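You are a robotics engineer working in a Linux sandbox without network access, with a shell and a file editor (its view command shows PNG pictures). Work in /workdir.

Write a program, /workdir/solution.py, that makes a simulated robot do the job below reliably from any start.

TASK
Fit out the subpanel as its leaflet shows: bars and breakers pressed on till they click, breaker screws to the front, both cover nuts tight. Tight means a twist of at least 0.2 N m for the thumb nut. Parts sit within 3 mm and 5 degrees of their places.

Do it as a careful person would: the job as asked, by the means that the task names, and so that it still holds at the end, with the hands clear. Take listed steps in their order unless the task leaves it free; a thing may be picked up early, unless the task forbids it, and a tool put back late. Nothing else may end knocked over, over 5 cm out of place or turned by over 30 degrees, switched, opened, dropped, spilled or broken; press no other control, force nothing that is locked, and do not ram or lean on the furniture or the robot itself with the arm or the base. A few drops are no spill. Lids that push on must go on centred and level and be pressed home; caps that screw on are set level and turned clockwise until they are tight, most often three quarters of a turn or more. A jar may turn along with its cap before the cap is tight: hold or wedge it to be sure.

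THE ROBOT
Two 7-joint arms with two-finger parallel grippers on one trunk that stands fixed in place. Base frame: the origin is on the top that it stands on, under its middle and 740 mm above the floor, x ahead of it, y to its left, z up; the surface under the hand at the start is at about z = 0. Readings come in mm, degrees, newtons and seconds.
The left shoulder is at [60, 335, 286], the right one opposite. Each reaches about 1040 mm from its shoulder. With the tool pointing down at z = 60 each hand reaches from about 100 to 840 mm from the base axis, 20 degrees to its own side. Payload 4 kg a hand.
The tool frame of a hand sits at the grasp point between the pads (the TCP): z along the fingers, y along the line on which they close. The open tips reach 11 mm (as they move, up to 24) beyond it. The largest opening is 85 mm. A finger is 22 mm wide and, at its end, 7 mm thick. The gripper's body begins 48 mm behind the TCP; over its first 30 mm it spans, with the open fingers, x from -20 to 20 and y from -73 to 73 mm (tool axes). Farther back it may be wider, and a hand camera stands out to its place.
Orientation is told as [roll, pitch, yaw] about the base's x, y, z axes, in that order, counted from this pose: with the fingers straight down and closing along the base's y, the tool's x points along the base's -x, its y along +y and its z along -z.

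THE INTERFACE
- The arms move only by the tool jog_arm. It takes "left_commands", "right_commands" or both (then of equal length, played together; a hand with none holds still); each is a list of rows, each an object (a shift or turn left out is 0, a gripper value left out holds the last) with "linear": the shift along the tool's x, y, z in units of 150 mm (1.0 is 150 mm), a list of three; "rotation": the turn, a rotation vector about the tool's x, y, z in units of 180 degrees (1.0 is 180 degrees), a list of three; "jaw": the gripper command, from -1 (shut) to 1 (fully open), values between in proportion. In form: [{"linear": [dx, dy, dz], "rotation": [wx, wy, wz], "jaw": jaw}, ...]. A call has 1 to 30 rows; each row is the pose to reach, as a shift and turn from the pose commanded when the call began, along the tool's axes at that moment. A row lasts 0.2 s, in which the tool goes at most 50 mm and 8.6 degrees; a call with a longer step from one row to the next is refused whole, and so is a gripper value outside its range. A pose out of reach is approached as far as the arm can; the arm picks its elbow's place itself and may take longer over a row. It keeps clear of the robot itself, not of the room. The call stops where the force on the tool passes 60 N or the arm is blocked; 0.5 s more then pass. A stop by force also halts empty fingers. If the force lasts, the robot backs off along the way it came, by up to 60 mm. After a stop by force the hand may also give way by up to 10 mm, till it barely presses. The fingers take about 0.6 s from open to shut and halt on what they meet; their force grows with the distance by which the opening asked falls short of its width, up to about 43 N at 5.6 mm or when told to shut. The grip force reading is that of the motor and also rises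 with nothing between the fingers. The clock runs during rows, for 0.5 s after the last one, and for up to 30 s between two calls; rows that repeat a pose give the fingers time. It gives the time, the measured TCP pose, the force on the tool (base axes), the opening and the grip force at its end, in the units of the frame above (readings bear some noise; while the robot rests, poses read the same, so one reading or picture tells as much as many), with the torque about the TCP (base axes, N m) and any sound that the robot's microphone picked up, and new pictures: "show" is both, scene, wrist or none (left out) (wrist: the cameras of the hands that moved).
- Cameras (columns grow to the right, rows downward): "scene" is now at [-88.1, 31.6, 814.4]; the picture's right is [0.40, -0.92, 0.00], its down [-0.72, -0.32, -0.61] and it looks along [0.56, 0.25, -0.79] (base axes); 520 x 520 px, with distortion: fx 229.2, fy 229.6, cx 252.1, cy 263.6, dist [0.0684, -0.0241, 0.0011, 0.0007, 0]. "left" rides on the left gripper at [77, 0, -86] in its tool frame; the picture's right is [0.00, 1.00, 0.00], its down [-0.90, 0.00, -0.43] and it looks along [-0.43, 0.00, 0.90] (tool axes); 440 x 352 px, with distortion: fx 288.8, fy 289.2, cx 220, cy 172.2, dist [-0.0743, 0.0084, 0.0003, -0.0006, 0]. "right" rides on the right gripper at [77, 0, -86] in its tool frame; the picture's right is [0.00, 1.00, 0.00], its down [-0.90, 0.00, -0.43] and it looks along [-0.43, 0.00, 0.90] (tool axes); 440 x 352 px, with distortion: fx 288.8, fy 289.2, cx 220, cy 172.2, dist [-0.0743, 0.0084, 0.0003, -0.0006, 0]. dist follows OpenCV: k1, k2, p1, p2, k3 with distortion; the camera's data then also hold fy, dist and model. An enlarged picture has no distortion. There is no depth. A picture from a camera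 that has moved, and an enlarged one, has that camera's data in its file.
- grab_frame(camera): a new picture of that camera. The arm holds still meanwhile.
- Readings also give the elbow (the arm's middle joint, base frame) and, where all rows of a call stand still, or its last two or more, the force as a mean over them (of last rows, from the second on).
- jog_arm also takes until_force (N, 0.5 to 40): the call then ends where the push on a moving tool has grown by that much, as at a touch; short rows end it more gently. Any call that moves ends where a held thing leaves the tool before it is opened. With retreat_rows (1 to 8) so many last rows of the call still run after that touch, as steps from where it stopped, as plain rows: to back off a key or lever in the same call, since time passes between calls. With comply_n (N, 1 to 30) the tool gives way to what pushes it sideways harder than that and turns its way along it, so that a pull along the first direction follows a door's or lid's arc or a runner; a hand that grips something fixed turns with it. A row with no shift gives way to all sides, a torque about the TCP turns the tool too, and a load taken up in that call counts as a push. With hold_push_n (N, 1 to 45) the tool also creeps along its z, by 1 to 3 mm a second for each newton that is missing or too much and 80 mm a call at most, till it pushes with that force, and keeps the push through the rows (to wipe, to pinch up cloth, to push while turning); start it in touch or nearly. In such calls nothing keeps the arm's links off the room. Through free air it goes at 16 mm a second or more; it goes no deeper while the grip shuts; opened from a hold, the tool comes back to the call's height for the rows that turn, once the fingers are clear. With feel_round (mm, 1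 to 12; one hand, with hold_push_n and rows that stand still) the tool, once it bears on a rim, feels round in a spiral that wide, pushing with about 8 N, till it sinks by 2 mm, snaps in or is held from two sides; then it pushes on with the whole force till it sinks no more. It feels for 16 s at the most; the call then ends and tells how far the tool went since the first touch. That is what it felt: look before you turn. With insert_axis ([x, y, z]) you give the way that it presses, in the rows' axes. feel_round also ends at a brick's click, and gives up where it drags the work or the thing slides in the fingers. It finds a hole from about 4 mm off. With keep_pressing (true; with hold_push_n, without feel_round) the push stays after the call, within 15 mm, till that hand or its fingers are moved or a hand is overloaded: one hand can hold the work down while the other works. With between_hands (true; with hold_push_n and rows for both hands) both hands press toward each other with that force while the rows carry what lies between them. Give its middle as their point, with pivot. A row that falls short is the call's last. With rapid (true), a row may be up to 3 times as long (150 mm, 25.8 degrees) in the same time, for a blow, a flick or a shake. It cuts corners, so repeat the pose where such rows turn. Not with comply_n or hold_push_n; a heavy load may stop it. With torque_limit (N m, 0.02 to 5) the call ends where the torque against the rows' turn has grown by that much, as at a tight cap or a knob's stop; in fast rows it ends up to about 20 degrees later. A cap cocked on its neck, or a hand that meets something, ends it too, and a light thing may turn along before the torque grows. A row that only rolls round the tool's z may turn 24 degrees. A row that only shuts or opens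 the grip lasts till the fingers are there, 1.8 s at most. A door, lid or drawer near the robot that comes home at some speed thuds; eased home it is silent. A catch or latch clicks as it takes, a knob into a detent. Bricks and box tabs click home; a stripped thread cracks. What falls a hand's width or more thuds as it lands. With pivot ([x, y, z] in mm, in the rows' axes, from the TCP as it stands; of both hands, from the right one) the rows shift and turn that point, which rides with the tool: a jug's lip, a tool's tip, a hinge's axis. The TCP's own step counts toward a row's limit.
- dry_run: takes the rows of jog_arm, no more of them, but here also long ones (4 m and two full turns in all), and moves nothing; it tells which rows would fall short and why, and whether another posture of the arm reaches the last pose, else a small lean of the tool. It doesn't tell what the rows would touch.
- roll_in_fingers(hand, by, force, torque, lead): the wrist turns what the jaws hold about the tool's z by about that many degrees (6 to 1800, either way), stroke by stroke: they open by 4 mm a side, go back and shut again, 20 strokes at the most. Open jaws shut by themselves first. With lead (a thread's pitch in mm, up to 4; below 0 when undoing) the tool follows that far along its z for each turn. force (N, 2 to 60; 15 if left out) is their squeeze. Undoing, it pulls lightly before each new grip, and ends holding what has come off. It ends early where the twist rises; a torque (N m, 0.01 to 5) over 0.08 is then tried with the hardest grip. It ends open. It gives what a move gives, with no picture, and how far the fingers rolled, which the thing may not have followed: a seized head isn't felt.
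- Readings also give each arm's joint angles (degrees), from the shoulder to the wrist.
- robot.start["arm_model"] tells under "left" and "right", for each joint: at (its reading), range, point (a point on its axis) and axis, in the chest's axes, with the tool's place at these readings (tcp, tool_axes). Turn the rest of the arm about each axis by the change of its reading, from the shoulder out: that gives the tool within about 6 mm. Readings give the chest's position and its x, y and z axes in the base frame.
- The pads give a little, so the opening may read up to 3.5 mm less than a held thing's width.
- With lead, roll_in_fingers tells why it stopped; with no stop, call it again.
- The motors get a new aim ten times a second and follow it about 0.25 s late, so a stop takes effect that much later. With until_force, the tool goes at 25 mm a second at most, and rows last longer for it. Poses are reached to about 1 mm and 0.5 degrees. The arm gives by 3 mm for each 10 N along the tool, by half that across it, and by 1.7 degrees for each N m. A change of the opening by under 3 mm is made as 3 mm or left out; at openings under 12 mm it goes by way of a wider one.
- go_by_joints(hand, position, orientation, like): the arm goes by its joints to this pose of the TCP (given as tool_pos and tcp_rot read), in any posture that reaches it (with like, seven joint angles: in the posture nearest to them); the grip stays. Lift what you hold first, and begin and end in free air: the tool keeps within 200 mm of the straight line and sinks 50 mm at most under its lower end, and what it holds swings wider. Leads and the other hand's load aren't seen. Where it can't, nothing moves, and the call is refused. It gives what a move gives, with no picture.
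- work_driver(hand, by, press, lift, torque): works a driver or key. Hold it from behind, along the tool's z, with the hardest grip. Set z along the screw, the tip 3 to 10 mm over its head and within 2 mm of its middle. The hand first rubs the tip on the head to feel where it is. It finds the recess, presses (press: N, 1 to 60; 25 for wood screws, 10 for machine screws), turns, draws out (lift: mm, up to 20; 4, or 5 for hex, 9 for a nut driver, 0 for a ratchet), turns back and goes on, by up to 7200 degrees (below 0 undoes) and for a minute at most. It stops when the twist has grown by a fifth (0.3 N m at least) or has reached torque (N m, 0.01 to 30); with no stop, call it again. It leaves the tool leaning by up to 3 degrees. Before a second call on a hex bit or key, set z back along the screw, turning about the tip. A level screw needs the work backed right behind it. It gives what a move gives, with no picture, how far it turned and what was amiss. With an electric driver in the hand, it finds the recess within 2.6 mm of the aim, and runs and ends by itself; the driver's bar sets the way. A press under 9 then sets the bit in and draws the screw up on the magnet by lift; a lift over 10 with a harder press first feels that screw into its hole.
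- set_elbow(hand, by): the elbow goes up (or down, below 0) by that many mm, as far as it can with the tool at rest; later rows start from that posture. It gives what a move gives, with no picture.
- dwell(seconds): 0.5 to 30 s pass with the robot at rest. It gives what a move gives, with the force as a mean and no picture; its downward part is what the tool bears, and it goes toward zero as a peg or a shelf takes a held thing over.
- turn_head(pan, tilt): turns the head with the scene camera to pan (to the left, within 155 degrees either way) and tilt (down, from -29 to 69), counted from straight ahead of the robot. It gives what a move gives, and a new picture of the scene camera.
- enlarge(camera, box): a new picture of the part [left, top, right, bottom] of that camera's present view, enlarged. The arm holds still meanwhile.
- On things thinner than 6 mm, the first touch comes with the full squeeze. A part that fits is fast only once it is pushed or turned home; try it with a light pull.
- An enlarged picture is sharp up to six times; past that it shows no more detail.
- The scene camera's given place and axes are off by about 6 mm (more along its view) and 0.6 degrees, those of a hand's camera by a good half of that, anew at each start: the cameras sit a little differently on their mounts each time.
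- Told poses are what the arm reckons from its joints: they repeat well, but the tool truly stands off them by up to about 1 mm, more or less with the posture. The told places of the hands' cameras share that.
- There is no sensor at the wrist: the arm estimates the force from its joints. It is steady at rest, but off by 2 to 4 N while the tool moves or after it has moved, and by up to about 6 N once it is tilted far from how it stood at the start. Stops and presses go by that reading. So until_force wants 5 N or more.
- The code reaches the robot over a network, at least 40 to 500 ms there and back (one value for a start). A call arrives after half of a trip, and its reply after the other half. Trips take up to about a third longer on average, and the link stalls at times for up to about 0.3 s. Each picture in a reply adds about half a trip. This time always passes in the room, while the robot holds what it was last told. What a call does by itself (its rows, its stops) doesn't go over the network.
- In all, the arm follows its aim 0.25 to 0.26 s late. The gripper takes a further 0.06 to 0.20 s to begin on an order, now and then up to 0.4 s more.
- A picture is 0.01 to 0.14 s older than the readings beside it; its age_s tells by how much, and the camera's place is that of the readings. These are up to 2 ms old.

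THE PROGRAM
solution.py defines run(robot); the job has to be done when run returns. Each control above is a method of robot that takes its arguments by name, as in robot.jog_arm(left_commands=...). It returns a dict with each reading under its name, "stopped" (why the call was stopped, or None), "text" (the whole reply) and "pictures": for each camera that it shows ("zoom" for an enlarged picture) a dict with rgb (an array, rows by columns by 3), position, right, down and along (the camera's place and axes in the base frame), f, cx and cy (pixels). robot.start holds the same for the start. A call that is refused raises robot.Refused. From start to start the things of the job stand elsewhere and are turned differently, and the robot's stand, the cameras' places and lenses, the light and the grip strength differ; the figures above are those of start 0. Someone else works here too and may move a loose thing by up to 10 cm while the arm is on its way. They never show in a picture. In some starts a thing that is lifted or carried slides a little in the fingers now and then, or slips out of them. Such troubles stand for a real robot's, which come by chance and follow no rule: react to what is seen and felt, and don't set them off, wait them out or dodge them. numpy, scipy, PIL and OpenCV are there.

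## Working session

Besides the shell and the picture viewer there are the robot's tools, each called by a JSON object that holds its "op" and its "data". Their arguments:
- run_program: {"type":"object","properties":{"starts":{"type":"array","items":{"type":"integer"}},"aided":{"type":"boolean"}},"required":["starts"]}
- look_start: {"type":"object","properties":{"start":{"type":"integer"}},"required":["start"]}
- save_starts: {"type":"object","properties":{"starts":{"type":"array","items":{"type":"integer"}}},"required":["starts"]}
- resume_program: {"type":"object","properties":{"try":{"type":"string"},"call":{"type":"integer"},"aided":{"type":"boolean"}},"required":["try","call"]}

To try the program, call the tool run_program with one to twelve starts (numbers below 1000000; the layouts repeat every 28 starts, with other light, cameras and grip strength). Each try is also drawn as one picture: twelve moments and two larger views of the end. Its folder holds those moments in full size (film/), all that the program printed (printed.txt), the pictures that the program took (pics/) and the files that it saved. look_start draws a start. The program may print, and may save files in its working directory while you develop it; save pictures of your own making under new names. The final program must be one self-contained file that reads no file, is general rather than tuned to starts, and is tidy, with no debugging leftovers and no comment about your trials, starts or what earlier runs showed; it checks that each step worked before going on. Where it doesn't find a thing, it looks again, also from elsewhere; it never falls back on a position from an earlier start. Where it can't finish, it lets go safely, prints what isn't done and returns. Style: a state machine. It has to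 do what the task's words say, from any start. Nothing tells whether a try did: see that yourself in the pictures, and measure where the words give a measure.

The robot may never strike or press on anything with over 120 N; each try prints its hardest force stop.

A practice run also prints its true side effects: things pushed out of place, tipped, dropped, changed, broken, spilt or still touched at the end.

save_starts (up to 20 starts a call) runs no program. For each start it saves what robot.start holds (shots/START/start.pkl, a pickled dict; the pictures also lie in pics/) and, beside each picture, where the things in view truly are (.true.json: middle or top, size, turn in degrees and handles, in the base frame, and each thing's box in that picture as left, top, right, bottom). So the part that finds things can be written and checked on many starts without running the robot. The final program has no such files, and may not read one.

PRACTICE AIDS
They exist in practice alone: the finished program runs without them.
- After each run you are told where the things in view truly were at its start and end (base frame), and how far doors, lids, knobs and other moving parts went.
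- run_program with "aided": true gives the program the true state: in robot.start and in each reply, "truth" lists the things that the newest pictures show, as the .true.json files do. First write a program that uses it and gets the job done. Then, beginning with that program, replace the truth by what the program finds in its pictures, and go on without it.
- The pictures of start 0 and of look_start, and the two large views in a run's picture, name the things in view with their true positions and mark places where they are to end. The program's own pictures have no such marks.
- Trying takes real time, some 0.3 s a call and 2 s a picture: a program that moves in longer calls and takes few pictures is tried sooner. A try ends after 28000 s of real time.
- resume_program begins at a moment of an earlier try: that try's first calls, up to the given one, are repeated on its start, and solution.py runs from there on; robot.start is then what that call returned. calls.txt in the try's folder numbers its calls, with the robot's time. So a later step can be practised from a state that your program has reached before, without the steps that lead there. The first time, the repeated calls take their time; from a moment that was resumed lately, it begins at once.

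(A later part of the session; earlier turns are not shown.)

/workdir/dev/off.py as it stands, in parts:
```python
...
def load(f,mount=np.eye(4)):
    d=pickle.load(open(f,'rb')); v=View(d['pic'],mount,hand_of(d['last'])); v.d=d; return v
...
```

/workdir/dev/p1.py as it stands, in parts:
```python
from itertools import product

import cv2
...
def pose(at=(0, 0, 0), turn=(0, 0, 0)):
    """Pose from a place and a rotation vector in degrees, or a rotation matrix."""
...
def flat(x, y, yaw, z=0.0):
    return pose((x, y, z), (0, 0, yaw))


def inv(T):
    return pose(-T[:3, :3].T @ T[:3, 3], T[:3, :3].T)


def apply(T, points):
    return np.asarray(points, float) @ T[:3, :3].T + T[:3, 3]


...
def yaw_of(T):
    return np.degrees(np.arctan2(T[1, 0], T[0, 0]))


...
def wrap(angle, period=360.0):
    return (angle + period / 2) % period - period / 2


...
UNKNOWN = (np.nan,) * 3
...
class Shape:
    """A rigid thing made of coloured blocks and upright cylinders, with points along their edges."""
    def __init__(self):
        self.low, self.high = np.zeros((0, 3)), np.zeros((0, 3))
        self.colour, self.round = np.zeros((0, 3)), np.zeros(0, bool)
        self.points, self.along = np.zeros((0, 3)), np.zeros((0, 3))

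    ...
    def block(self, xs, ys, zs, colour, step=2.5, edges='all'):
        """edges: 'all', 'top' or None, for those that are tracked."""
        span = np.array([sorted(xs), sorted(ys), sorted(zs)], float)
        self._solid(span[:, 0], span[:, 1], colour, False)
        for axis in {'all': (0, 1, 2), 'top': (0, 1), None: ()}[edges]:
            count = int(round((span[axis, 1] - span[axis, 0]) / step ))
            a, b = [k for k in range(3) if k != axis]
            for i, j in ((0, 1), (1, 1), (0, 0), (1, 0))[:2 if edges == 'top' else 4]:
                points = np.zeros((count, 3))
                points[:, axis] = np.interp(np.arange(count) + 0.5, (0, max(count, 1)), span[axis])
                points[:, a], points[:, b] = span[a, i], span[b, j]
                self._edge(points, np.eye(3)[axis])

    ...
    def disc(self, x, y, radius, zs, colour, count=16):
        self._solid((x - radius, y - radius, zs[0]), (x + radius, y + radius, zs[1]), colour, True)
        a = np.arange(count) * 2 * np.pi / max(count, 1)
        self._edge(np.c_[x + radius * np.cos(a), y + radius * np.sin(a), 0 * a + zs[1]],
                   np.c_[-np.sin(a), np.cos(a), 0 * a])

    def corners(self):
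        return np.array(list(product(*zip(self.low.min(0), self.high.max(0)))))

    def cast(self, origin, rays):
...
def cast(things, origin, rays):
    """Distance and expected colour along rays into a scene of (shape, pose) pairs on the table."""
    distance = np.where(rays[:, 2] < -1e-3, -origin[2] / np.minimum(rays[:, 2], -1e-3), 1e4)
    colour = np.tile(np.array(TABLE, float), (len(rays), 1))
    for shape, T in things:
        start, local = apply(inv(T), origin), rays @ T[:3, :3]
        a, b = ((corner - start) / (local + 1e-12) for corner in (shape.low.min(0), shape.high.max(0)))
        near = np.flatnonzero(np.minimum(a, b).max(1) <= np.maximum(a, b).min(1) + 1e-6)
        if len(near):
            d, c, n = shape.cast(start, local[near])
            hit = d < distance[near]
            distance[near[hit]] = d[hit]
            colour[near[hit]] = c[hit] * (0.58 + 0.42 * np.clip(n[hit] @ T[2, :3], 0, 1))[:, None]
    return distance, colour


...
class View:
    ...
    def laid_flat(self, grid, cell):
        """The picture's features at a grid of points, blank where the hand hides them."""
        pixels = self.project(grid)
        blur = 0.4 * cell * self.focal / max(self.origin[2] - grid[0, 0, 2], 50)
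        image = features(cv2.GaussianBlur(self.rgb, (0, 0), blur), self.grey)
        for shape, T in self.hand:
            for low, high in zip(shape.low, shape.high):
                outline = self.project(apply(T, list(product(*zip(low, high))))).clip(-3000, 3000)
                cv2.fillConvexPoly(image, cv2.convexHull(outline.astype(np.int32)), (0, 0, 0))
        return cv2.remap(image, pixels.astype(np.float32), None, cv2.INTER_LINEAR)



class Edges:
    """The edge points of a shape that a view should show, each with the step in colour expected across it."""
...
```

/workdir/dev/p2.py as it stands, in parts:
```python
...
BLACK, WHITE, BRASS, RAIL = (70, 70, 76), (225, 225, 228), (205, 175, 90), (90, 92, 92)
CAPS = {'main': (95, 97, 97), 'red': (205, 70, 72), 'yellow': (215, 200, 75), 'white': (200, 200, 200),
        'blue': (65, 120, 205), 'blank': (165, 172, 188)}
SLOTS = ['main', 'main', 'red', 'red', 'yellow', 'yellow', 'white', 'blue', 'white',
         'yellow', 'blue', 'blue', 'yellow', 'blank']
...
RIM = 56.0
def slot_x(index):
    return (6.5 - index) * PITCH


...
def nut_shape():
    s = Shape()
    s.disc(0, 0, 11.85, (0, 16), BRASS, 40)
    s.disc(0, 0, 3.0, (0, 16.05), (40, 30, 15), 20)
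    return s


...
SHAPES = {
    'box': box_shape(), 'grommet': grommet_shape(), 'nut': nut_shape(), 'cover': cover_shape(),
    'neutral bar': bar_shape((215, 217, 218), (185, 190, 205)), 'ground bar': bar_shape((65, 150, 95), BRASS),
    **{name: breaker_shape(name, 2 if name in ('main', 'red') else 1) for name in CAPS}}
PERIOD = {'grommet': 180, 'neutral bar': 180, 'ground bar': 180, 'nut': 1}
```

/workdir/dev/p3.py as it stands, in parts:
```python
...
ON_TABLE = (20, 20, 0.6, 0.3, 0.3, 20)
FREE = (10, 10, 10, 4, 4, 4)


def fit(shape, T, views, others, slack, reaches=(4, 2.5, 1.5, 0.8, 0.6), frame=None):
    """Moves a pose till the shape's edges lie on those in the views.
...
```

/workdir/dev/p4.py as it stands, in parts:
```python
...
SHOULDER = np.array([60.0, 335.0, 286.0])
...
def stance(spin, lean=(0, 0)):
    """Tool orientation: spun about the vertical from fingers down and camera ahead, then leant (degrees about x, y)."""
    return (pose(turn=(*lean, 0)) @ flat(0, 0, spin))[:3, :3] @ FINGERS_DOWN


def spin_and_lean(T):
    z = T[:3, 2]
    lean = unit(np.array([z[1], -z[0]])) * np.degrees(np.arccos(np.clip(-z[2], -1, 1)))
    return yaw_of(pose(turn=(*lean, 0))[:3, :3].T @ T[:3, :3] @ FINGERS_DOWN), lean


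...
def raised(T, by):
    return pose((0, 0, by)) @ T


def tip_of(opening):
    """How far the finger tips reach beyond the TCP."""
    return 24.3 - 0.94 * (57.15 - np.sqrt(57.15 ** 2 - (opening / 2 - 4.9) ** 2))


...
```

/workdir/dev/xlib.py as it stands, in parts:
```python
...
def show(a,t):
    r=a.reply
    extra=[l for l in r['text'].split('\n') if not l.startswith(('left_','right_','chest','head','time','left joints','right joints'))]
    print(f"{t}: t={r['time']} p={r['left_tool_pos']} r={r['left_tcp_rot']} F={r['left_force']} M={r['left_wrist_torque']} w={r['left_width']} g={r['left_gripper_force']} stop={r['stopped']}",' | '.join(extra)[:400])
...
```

View /workdir/tmp/m.png

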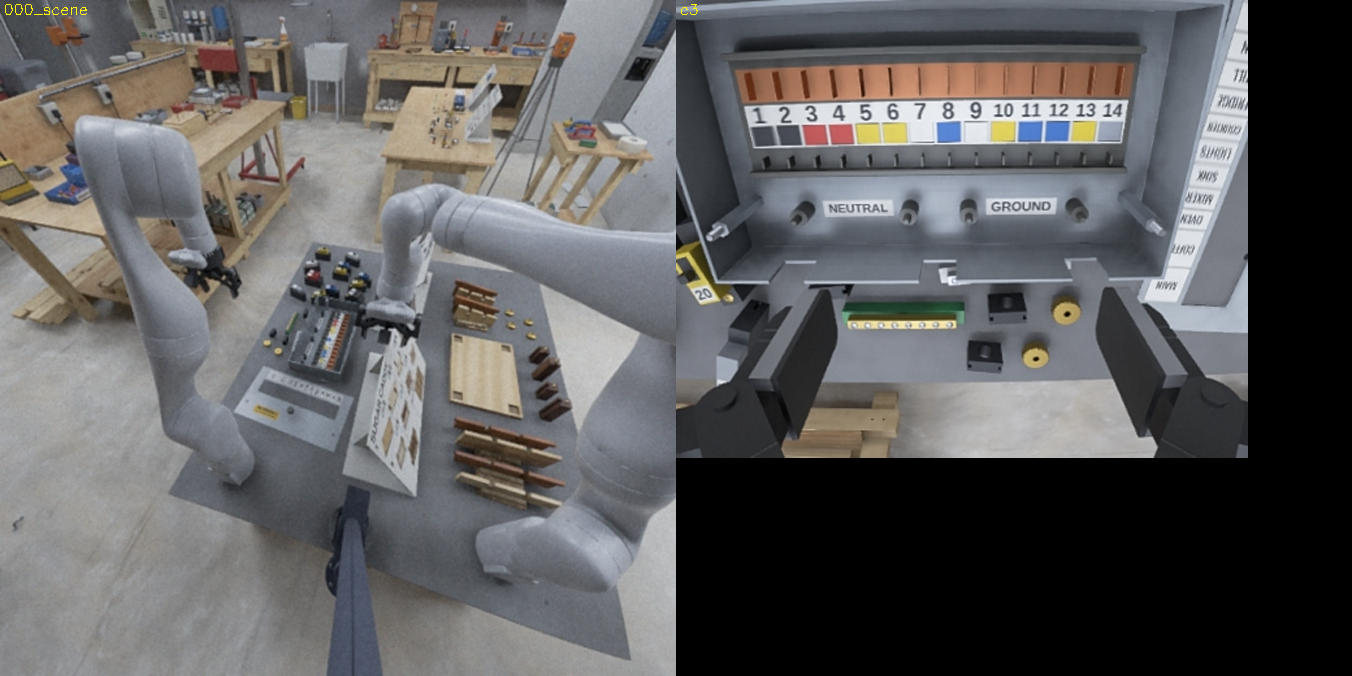

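```bash
cd /workdir/dev; python - <<'EOF'
s=open('p1.py').read()
# matt/shiny shading, views are always enlarged pictures
s=s.replace("""        self.colour, self.round = np.zeros((0, 3)), np.zeros(0, bool)
""","""        self.colour, self.round, self.shading = np.zeros((0, 3)), np.zeros(0, bool), 0.42
""")
s=s.replace("(0.58 + 0.42 * np.clip(n[hit] @ T[2, :3], 0, 1))[:, None]","(1 - shape.shading * np.clip(1 - n[hit] @ T[2, :3], 0, 1))[:, None]")
s=s.replace("/ step ))","/ step))")
s=s.replace("cv2.INTER_LINEAR)\n\n\n\nclass Edges","cv2.INTER_LINEAR)\n\n\nclass Edges")
s=s.replace('''    def corners(self):
        return np.array(list(product(*zip(self.low.min(0), self.high.max(0)))))
''','''    def corners(self, margin=0):
        return np.array(list(product(*zip(self.low.min(0) - margin, self.high.max(0) + margin))))
''')
open('p1.py','w').write(s)
s=open('p2.py').read()
s=s.replace('''    s.disc(0, 0, 11.85, (0, 16), BRASS, 40)
''','''    s.shading = 0.04
    s.disc(0, 0, 12.4, (0, 0.3), BRASS, 40)
    s.disc(0, 0, 12.0, (0, 16), BRASS, 40)
''')
s+='''FAMILY = {kind: 'breaker' if kind in CAPS else kind.split()[-1] for kind in SHAPES}
SIBLINGS = [('yellow', 'white', 'blue', 'blank'), ('main', 'red'), ('neutral bar', 'ground bar')]


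def leaflet():
    """The parts in the leaflet's order, each with its seat in the box."""
    steps = [('grommet', flat(x, 88.7, 0, 28)) for x in (110, 0, -110)]
    steps += [('neutral bar', flat(65, 53, 0, 22)), ('ground bar', flat(-65, 53, 0, 22))]
    steps += [(SLOTS[int(index)], flat(slot_x(index), -22, 0, 14.4)) for index in (0.5, 2.5, *range(4, 14))]
    return steps + [('cover', flat(0, 0, 0, RIM))] + [('nut', flat(x, 45, 0, RIM + 2.3)) for x in (147, -147)]


def resting_poses(kind, fallen):
    """The ways a part can lie on the table: upright, and on its sides if it may have fallen."""
    sides = {'breaker': [(0, 90, 0), (0, -90, 0), (90, 0, 0), (-90, 0, 0)], 'grommet': [(90, 0, 0), (0, 90, 0)],
             'bar': [(90, 0, 0)], 'nut': [(90, 0, 0)], 'cover': []}[FAMILY[kind]]
    turns = [pose(turn=turn) for turn in [(0, 0, 0)] + sides * fallen]
    spans = [apply(turn, SHAPES[kind].corners()) for turn in turns]
    return [pose((*-span.mean(0)[:2], -span[:, 2].min())) @ turn for turn, span in zip(turns, spans)]


class Part:
    """A loose part, where it was last seen, and the grasps on it that have failed."""

    def __init__(self, kind, T):
        self.kind, self.shape, self.pose, self.failed = kind, SHAPES[kind], T, []

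    @property
    def middle(self):
        return apply(self.pose, self.shape.corners().mean(0))
'''
open('p2.py','w').write(s)
EOF
cat > p5.py <<'EOF'


# ---------------------------------------------------------------- planning

FAR = 10.0            # gaps are told up to this size
TIGHT = 2.2           # least gap that a grasp may leave to other things
LEAFLET_SLOPE = 0.33  # how far a standing leaflet leans back for each mm of height

# lean: most that the hand may lean when it fits the part; aside: most that it may hold it off its middle;
# entry: height over the seat where the guides begin; rest: height where it comes to rest without turning
Fitting = namedtuple('Fitting', 'lean aside entry rest clicks')
FITTING = {'grommet': Fitting(31, 6, 28, 0, False), 'bar': Fitting(21, 12, 9, 0, True),
           'breaker': Fitting(31, 5, 9.6, 0, True), 'cover': Fitting(51, 3, 16.4, 0, False),
           'nut': Fitting(4, 2, 11.1, 6, False)}
Move = namedtuple('Move', 'purpose part grasp width opening goal')


def grip_sites(kind):
    """Where pads can close on a part: direction, width, the faces' half length, bottom and top, and a handicap."""
    if kind == 'grommet':
        return [(0, 12.9, 15.9, 0, 27, 0), (90, 31.9, 6.4, 0, 27, 1)]
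    if kind == 'nut':
        return [(turn, 25.6, 1, 0, 16, 0) for turn in range(0, 180, 30)]
    if kind == 'cover':
        return [(0, 21.5, 1, 9.5, 23.5, 0), (-30, 21.5, 1, 9.5, 23.5, 0.9), (30, 21.5, 1, 9.5, 23.5, 0.9)]
    if FAMILY[kind] == 'bar':
        return [(0, 15.2, 55, 0, 13.1, 0), (0, 8.8, 48, 13.1, 22.1, 2)]
    half = SHAPES[kind].high[0, 0]
    corner, across = np.degrees(np.arctan2(half, 21.95)), 2 * np.hypot(half, 21.95)
    return [(0, 43.9, half, 41, 58, 0), (90, 2 * half, 30, 28, 58, 2),
            (corner, across, 1, 41, 58, 3), (-corner, across, 1, 41, 58, 3)]


@lru_cache(None)
def grasps(kind):
    """All grasps on a kind of part, the best first: the tool's pose in the part's frame, and what tells them apart."""
    rows, origin = [], pose((0, 28 if kind == 'cover' else 0, 0))
    for turn, width, half, bottom, top, handicap in grip_sites(kind):
        face = np.stack(np.meshgrid(np.linspace(-half, half, int(half) + 2), np.linspace(bottom, top, 14)), -1).reshape(-1, 2)
        offsets = np.arange(-5, 6) * 9.0 if half > 20 else np.arange(-12, 12.1, 2)
        rises = (2.5, 11) if top - bottom > 25 else (2.5,)
        for tilt, offset, rise in product(range(-70, 71, 5), offsets, rises):
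            s, c = np.sin(np.radians(tilt)), np.cos(np.radians(tilt))
            tip = np.array([offset + 9 * s, bottom + rise + 11 * abs(s)])
            touch = face[(np.abs((face - tip) @ (c, s)) < 10) & ((face - tip) @ (s, -c) < -0.5)]
            spread = np.sqrt(touch.var(0).sum()) if len(touch) > 3 else 0
            if spread < 2.3 or (half < 2 and abs(offset) > 6):
                continue
            aside = abs(touch[:, 0].mean()) + (half < 2) * abs(offset)
            cost = handicap + 0.03 * abs(tilt) + 0.05 * max(-tilt, 0) + 0.15 * aside - 0.7 * min(spread, 6) - 0.02 * rise
            for flip in (0, 180):
                tool = origin @ flat(0, 0, turn + flip) @ pose((tip[0], 0, tip[1]), stance(0, (0, -tilt)))
                direct = handicap < 1 and aside <= FITTING[FAMILY[kind]].aside
                rows += [(cost + (play < 7), tool @ pose((0, 0, -tip_of(width))), width, play, direct) for play in (7, 4)]
    cost, tool, width, play, direct = (np.array(column) for column in zip(*sorted(rows, key=lambda row: row[0])))
    return SimpleNamespace(cost=cost, tool=tool, width=width, play=play, direct=direct)


@lru_cache(None)
def hand_points(width, opening):
    """Points over the gripper, its camera and the wrist, in the tool's frame, with the tips as far out as at a width."""
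    tip, half, points = tip_of(width), opening / 2, []
    depths = [0, 5, 5.6, 36, 40, 46, 54, tip + 68, tip + 95]
    for depth in [0, 2.5, 5.6, *np.arange(9, 55, 4), *np.arange(60, tip + 95, 7)]:
        wide = np.interp(depth, depths, [11, 11, 11, 11.5, 12.5, 14, 15.5, 20, 20])
        outer = np.interp(depth, depths, [*half + np.array([7.5, 7.5, 13, 14.5, 18, 30, 35]), max(68, half + 31), 62])
        back = wide - 3.5 * (5 < depth < 38)
        inner = half * (depth < tip + 48)
        ring = [(x, outer) for x in (-back, -back / 2, 0, back / 2, back)] + [(0, inner)]
        ring += [(x, y) for x in (-wide, wide) for y in np.arange(inner, outer - 2 * (back < wide), 7.4)]
        points += [(x, side * y, tip - depth) for x, y in ring for side in (-1, 1)]
    for z in np.arange(-85, -330, -14):
        radius = 41 if z > -135 else 49
        points += [(radius * np.cos(a), radius * np.sin(a), z) for a in np.arange(20) * np.pi / 10]
    for xs, y, zs in (((-56, -38), 18, (-77, -119)), ((58, 99), 24, (-78, -119)), ((40, 79), 46, (-138, -165))):
        points += product(np.linspace(*xs, 3), np.linspace(-y, y, 5), np.linspace(*zs, 5))
    return np.array(points, np.float32)


def outline(shape):
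    """Points along the edges of a shape's solids."""
    return shape.points[::2].astype(np.float32)


def placed(poses, points):
    poses = np.asarray(poses, np.float32).reshape(-1, 4, 4)
    return points @ poses[:, :3, :3].transpose(0, 2, 1) + poses[:, None, :3, 3]


def gaps(clouds, things):
    """The least distance from each cloud of points to each thing."""
    owner, _ = low_enough = np.nonzero(clouds[..., 2] < 100)
    points, result = clouds[low_enough], np.full((len(clouds), len(things)), FAR)
    for k, (shape, T) in enumerate(things):
        bounds = apply(T, shape.corners(FAR)).astype(np.float32)
        near = np.flatnonzero((points[:, 0] > bounds[:, 0].min()) & (points[:, 0] < bounds[:, 0].max()))
        near = near[((points[near] > bounds.min(0)) & (points[near] < bounds.max(0))).all(1)]
        local, distance = apply(inv(T), points[near]), np.full(len(near), FAR)
        for low, high in zip(shape.low, shape.high):
            if (high - low).min() > 0.6:
                distance = np.minimum(distance, np.linalg.norm(local - local.clip(low, high), axis=1))
        np.minimum.at(result[:, k], owner[near], distance)
    return result


def strain(poses):
    """How hard tool poses are on the arm: 0 is easy, infinite is out of reach."""
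    wrist = poses[..., :3, 3] - 309.5 * poses[..., :3, 2] - SHOULDER
    distance = np.linalg.norm(wrist, axis=-1)
    x, z = poses[..., :3, 0], poses[..., :3, 2]
    level = x[..., :2] + z[..., :2] * (x[..., 2] / np.maximum(1 - z[..., 2], 0.1))[..., None]
    way = poses[..., :2, 3] - SHOULDER[:2]
    spin = np.abs(wrap(np.degrees(np.arctan2(level[..., 1], level[..., 0]) - np.arctan2(way[..., 1], way[..., 0]))))
    cost = np.maximum(distance - 700, 0) / 10 + np.maximum(285 - distance, 0) / 10 + spin / 120
    return np.where((distance > 262) & (distance < 723) & (spin < 145) & (z[..., 2] < -0.3), cost, np.inf)


def hull_shape():
    """The box as things outside it have to mind it: solid, with its studs and the lugs that hold it down."""
    s = Shape()
    s.block((-165, 165), (-90, 90), (0, RIM), UNKNOWN, edges=None)
    s.block((-184, 184), (-75, 75), (0, 5), UNKNOWN, edges=None)
    for x in (-147, 147):
        s.disc(x, 45, 4, (0, 70), UNKNOWN, 0)
    return s


class World:
    """What is known to stand on the table, and the plans that follow from it."""

    HULL = hull_shape()

    def __init__(self, box):
        self.box, self.loose, self.fitted, self.avoid = box, [], [], []
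        self.leaflet_foot = np.full(len(TABLE_X), -1e3)

    def things(self, but=None):
        """All that a picture can show."""
        return [(SHAPES['box'], self.box)] + self.fitted + [(p.shape, p.pose) for p in self.loose if p is not but]

    def in_box(self, points, margin=0):
        return (np.abs(apply(inv(self.box), points)[..., :2]) < (165 + margin, 90 + margin)).all(-1)

    def room(self, clouds, others, inside=False):
        """The gap from each cloud to all that is fixed, and to each of some loose parts."""
        fixed = [(SHAPES['box'] if inside else self.HULL, self.box)] + self.fitted
        table = gaps(clouds, fixed + [(p.shape, p.pose) for p in others])
        foot = self.leaflet_foot[((clouds[..., 0] - TABLE_X[0]) / 2).astype(int).clip(0, len(TABLE_X) - 1)]
        leaflet = (clouds[..., 1] - foot + LEAFLET_SLOPE * clouds[..., 2]).min(1) - 3
        least = np.minimum(table[:, :len(fixed)].min(1), leaflet)
        return np.where(clouds[..., 2].min(1) > 1.2, least, 0), table[:, len(fixed):]

    def hand_room(self, tools, widths, openings, others, inside=False):
        fixed, loose = np.zeros(len(tools)), np.zeros((len(tools), len(others)))
        for width, opening in set(zip(widths, openings)):
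            chosen = np.flatnonzero((widths == width) & (openings == opening))
            for rows in np.array_split(chosen, len(chosen) // 300 + 1):
                fixed[rows], loose[rows] = self.room(placed(tools[rows], hand_points(width, opening)), others, inside)
        return fixed, loose

    def outward(self, point):
        """The level direction that leads away from the box's nearest wall."""
        local = apply(inv(self.box), point)[:2]
        axis = np.argmax(np.abs(local) - (165, 90))
        return self.box[:3, axis] * np.sign(local[axis])

    def escape(self, part):
        """The sideways shift that a part needs before it can rise past the box and all that juts out from it."""
        if self.in_box(part.middle, 3):
            return np.zeros(3)
        sweep = placed([raised(part.pose, z) for z in range(10, 60, 8)], outline(part.shape))
        gap = gaps(sweep.reshape(1, -1, 3), [(self.HULL, self.box)] + self.fitted).min()
        return self.outward(part.middle) * (7 if gap < 0.5 else max(3 - gap, 0))

    def seated(self, kind, seat, grasp):
        """Of the poses in which a part sits right, the one that asks least spin of the hand."""
        goal, period = self.box @ seat, PERIOD.get(kind, 360)
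        spin = spin_and_lean(goal @ grasp)[0]
        return goal @ flat(0, 0, wrap(spin, period) - spin)

    def can_fit(self, kind, seat, tools, widths, least=1.3):
        """Which grasps let the hand take a part right into its seat and open there."""
        ends = np.array([self.seated(kind, seat, tool) @ tool for tool in tools])
        upright = -ends[:, 2, 2] > np.cos(np.radians(FITTING[FAMILY[kind]].lean + 6 * (least < 1)))
        able = upright & np.isfinite(strain(ends) + strain(raised(ends, 70)))
        for play in (0, 4.5):
            able[able] = self.hand_room(ends[able], widths[able], widths[able] + 2 * play, [], True)[0] >= least
        return able

    def direct_grasps(self, kind, seat):
        table = grasps(kind)
        able = table.direct & (-table.tool[:, 2, 2] > np.cos(np.radians(FITTING[FAMILY[kind]].lean)))
        able[able] = self.can_fit(kind, seat, table.tool[able], table.width[able])
        return able

    def pick_options(self, part, allowed=None):
        """Grasps that the arm can reach and the fixed things leave free: index, cost, gap to each other loose part."""
        table, others = grasps(part.kind), [p for p in self.loose if p is not part]
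        tools = part.pose @ table.tool
        cost = table.cost + np.maximum(strain(tools), strain(raised(tools, 90 - tools[:, 2, 3].min().clip(20, 50))))
        for failed in part.failed:
            cost += 3 * (np.abs(table.tool - failed)[:, :3, :3].max((1, 2)) < 0.2)
        able = np.isfinite(cost) & (np.abs(tools[:, 2, 1]) < 0.45) & (True if allowed is None else allowed)
        index = np.flatnonzero(able)[np.argsort(cost[able])][:1500]
        width, opening = table.width[index], table.width[index] + 2 * table.play[index]
        inside, escape = self.in_box(part.middle, 3), self.escape(part)
        fixed, loose = self.hand_room(tools[index], width, opening, others, inside)
        if escape.any():
            loose = np.minimum(loose, self.hand_room(pose(escape) @ tools[index], width, width, others)[1])
        free = fixed >= TIGHT
        cost = cost[index] + 12 / np.minimum(fixed, loose.min(1, initial=FAR)).clip(TIGHT, FAR)
        order = np.flatnonzero(free)[np.argsort(cost[free])]
        return index[order], cost[order], loose[order], others

    def move(self, purpose, part, index, goal):
        table = grasps(part.kind)
        return Move(purpose, part, table.tool[index], table.width[index], table.width[index] + 2 * table.play[index], goal)

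    def free_places(self, part):
        """Upright poses beside the box where a part has room and a plain grasp on it is free, with a cost for each."""
        others, table = [p for p in self.loose if p is not part], grasps(part.kind)
        spots = [(x, y) for x in range(-200, 271, 18) for y in range(-135, 217, 18) if abs(x) > 180 or abs(y) > 105]
        places = np.array([self.box @ flat(x, y, yaw) for x, y in spots for yaw in (0, -45, 45, -90, 90)])
        for spot in self.avoid:
            places = places[np.linalg.norm(places[:, :2, 3] - spot[:2], axis=1) > 45]
        plain = np.flatnonzero(table.direct & (table.play == 7) & (table.tool[:, 0, 0] > 0.99))[0]
        tools = places @ table.tool[plain]
        cost = np.maximum(strain(tools), strain(raised(tools, 60)))
        places, cost = places[np.isfinite(cost)], cost[np.isfinite(cost)]
        for points in (outline(part.shape) + (0, 0, 2), apply(table.tool[plain], hand_points(table.width[plain], table.width[plain] + 14))):
            fixed, loose = self.room(placed(places, points.astype(np.float32)), others)
            gap = np.minimum(fixed, loose.min(1, initial=FAR))
            places, cost = places[gap > 5], cost[gap > 5] + 20 / gap[gap > 5]
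        return places, cost + np.abs(wrap(np.degrees(np.arctan2(places[:, 1, 0], places[:, 0, 0])) - yaw_of(self.box))) / 60

    def put_down(self, part, grasp, width, places, cost):
        """The best of some places to set down a part that is held so, or None."""
        tools, others = places @ grasp, [p for p in self.loose if p is not part]
        cost = cost + np.maximum(strain(tools), strain(raised(tools, 80)))
        index = np.flatnonzero(np.isfinite(cost))
        widths = np.full(len(index), width)
        fixed, loose = self.hand_room(tools[index], widths, widths + 12, others)
        gap = np.minimum(fixed, loose.min(1, initial=FAR))
        index, gap = index[gap > 3], gap[gap > 3]
        return places[index[np.argmin(cost[index] + 20 / gap)]] if len(index) else None

    def restage(self, part, away_from=None):
        """A move that stands a part where it can be grasped well, or out of another part's way."""
        index, _, loose, _ = self.pick_options(part)
        index, table, tried = index[loose.min(1, initial=FAR) >= TIGHT], grasps(part.kind), []
        if not len(index):
            return None
        places, cost = self.free_places(part)
        if away_from is None:
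            cost = cost + np.linalg.norm(places[:, :3, 3] - part.middle, axis=1) / 250
        else:
            cost = cost - np.linalg.norm(places[:, :3, 3] - away_from.middle, axis=1).clip(0, 330) / 40
        for k in index:
            if len(tried) < 12 and all(np.abs(table.tool[k] - tool)[:3, :3].max() > 0.15 for tool in tried):
                tried.append(table.tool[k])
                goal = self.put_down(part, table.tool[k], table.width[k], places, cost)
                if goal is not None:
                    return self.move('set down', part, k, goal)
        return None

    def drag_options(self, part):
        """Ways to draw a low part away from the box with shut fingers: tool poses, shift, gap to each other loose part."""
        others, way = [p for p in self.loose if p is not part], self.outward(part.middle)
        gap = gaps(placed(part.pose, outline(part.shape) + (0, 0, 8)), [(self.HULL, self.box)]).min()
        middle = np.abs(apply(inv(self.box), part.middle)[:2]) - (165, 90)
        shift = way * max(54 - middle.max(), 12 - gap, 8)
        top = apply(part.pose, part.shape.corners())[:, 2].max()
        along = np.cross((0, 0, 1), way)
        spots = [part.middle + along * u + way * v for u in (0, -10, 10, -20, 20, -30, 30) for v in (0, 3, 6)]
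        tools = np.array([pose((x, y, top + tip_of(0)), stance(spin)) for x, y, _ in spots
                          for spin in np.degrees(np.arctan2(way[1], way[0])) + np.array([0, 180])])
        tools = tools[np.isfinite(strain(tools) + strain(raised(tools, 70)))]
        steps = [pose(shift * k) for k in np.linspace(0, 1, 5)]
        hands = np.concatenate([placed(step @ tools, hand_points(0, 0)) for step in steps], 1)
        fixed, loose = self.room(hands, others)
        body = np.concatenate([placed(step @ part.pose, outline(part.shape)) for step in steps[1:]], 1)
        loose = np.minimum(loose, gaps(body, [(p.shape, p.pose) for p in others]))
        return tools[fixed >= TIGHT], shift, loose[fixed >= TIGHT], others

    def make_way(self, part, wanted, depth=3):
        """A move that helps a part that can't be grasped: one that takes a neighbour off, or draws it from the wall."""
        _, cost, loose, others = self.pick_options(part)
        if not len(cost) and FAMILY[part.kind] in ('bar', 'grommet', 'nut') and not self.in_box(part.middle):
            tools, shift, loose, others = self.drag_options(part)
            cost, free = np.arange(len(tools)) / 20, loose.min(1, initial=FAR) >= TIGHT
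            if free.any():
                return Move('drag', part, inv(part.pose) @ tools[free][0], 0, 0, pose(shift) @ part.pose)
        blocked = loose < TIGHT
        for pattern in list(dict.fromkeys(map(tuple, blocked[np.argsort(cost + 10 * blocked.sum(1))])))[:4]:
            for blocker in (p for p, in_way in zip(others, pattern) if in_way and p.kind != 'cover' and p is not wanted):
                move = self.restage(blocker, wanted) or (depth > 1 and self.make_way(blocker, wanted, depth - 1))
                if move:
                    return move
        return None

    def plan(self, kind, seat):
        """The next move toward fitting a part of some kind, or None."""
        parts = sorted((p for p in self.loose if p.kind == kind), key=lambda p: np.linalg.norm(p.middle - SHOULDER))
        direct, table = self.direct_grasps(kind, seat), grasps(kind)
        for part in parts:
            index, _, loose, _ = self.pick_options(part, direct)
            for k in index[loose.min(1, initial=FAR) >= TIGHT][:1]:
                return self.move('fit', part, k, self.seated(kind, seat, table.tool[k]))
        moves = chain((self.restage(p) for p in parts if kind != 'cover'), (self.make_way(p, p) for p in parts))
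        return next(filter(None, moves), None)
EOF
python - <<'EOF'
s=open('/workdir/dev/p1.py').read()
s=s.replace("from itertools import product\n","from collections import Counter, namedtuple\nfrom functools import lru_cache\nfrom itertools import chain, product\nfrom types import SimpleNamespace\n")
open('/workdir/dev/p1.py','w').write(s)
s=open('/workdir/dev/p3.py').read()
s=s.replace("FREE = (10, 10, 10, 4, 4, 4)\n","FREE = (10, 10, 10, 4, 4, 4)\nTABLE_LOW, TABLE_HIGH = (110, 50), (1090, 490)  # the left arm's part of the table\nTABLE_X = np.arange(TABLE_LOW[0], TABLE_HIGH[0] + 40, 2.0)\n")
open('/workdir/dev/p3.py','w').write(s)
EOF
ls ../shots; python - <<'EOF'
import json,glob
for s in (0,2,13):
    n=set()
    for f in glob.glob(f'/workdir/shots/{s}/pics/*.true.json'):
        for t in json.load(open(f))['things']: n.add((t['name'],tuple(t['centre'])))
    print(s,len(n))
EOF
```

```text
0
1
11
12
13
14
15
16
17
18
19
2
3
4
6
7
8
9
0 16
2 16
13 16
```

```bash
cd /workdir; ls dev runs; wc -l dev/*.py
```

```text
dev:
build.sh
cal1.py
df2.py
dimfit.py
e1.py
e2.py
e3.py
e4.py
e5.py
e6.py
geo.py
lib.py
mm.py
off.py
p1.py
p2.py
p3.py
p4.py
p5.py
shapes_p.py
t1.py
t2.py
t3.py
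t4.py
t5.py
t6.py
tri.py
vis.py
x1.py
x2.py
x3.py
x4.py
x5.py
xlib.py

runs:
002_start1
003_start0
004_start0
005_start0
006_start0
007_start0
007_start11
007_start13
007_start18
007_start19
007_start2
007_start6
008_start0
009_start0
010_start0
011_start0
012_start0
013_start0
014_start0
015_start0
016_start0
017_start0
    44 dev/cal1.py
    15 dev/df2.py
    73 dev/dimfit.py
    17 dev/e1.py
     8 dev/e2.py
    28 dev/e3.py
    26 dev/e4.py
    12 dev/e5.py
    28 dev/e6.py
    26 dev/geo.py
    57 dev/lib.py
    14 dev/mm.py
    23 dev/off.py
   235 dev/p1.py
   135 dev/p2.py
   171 dev/p3.py
   151 dev/p4.py
   310 dev/p5.py
    81 dev/shapes_p.py
    17 dev/t1.py
    10 dev/t2.py
    28 dev/t3.py
    17 dev/t4.py
    15 dev/t5.py
    15 dev/t6.py
    44 dev/tri.py
   216 dev/vis.py
    26 dev/x1.py
    25 dev/x2.py
    37 dev/x3.py
    34 dev/x4.py
    30 dev/x5.py
    53 dev/xlib.py
  2021 total
```

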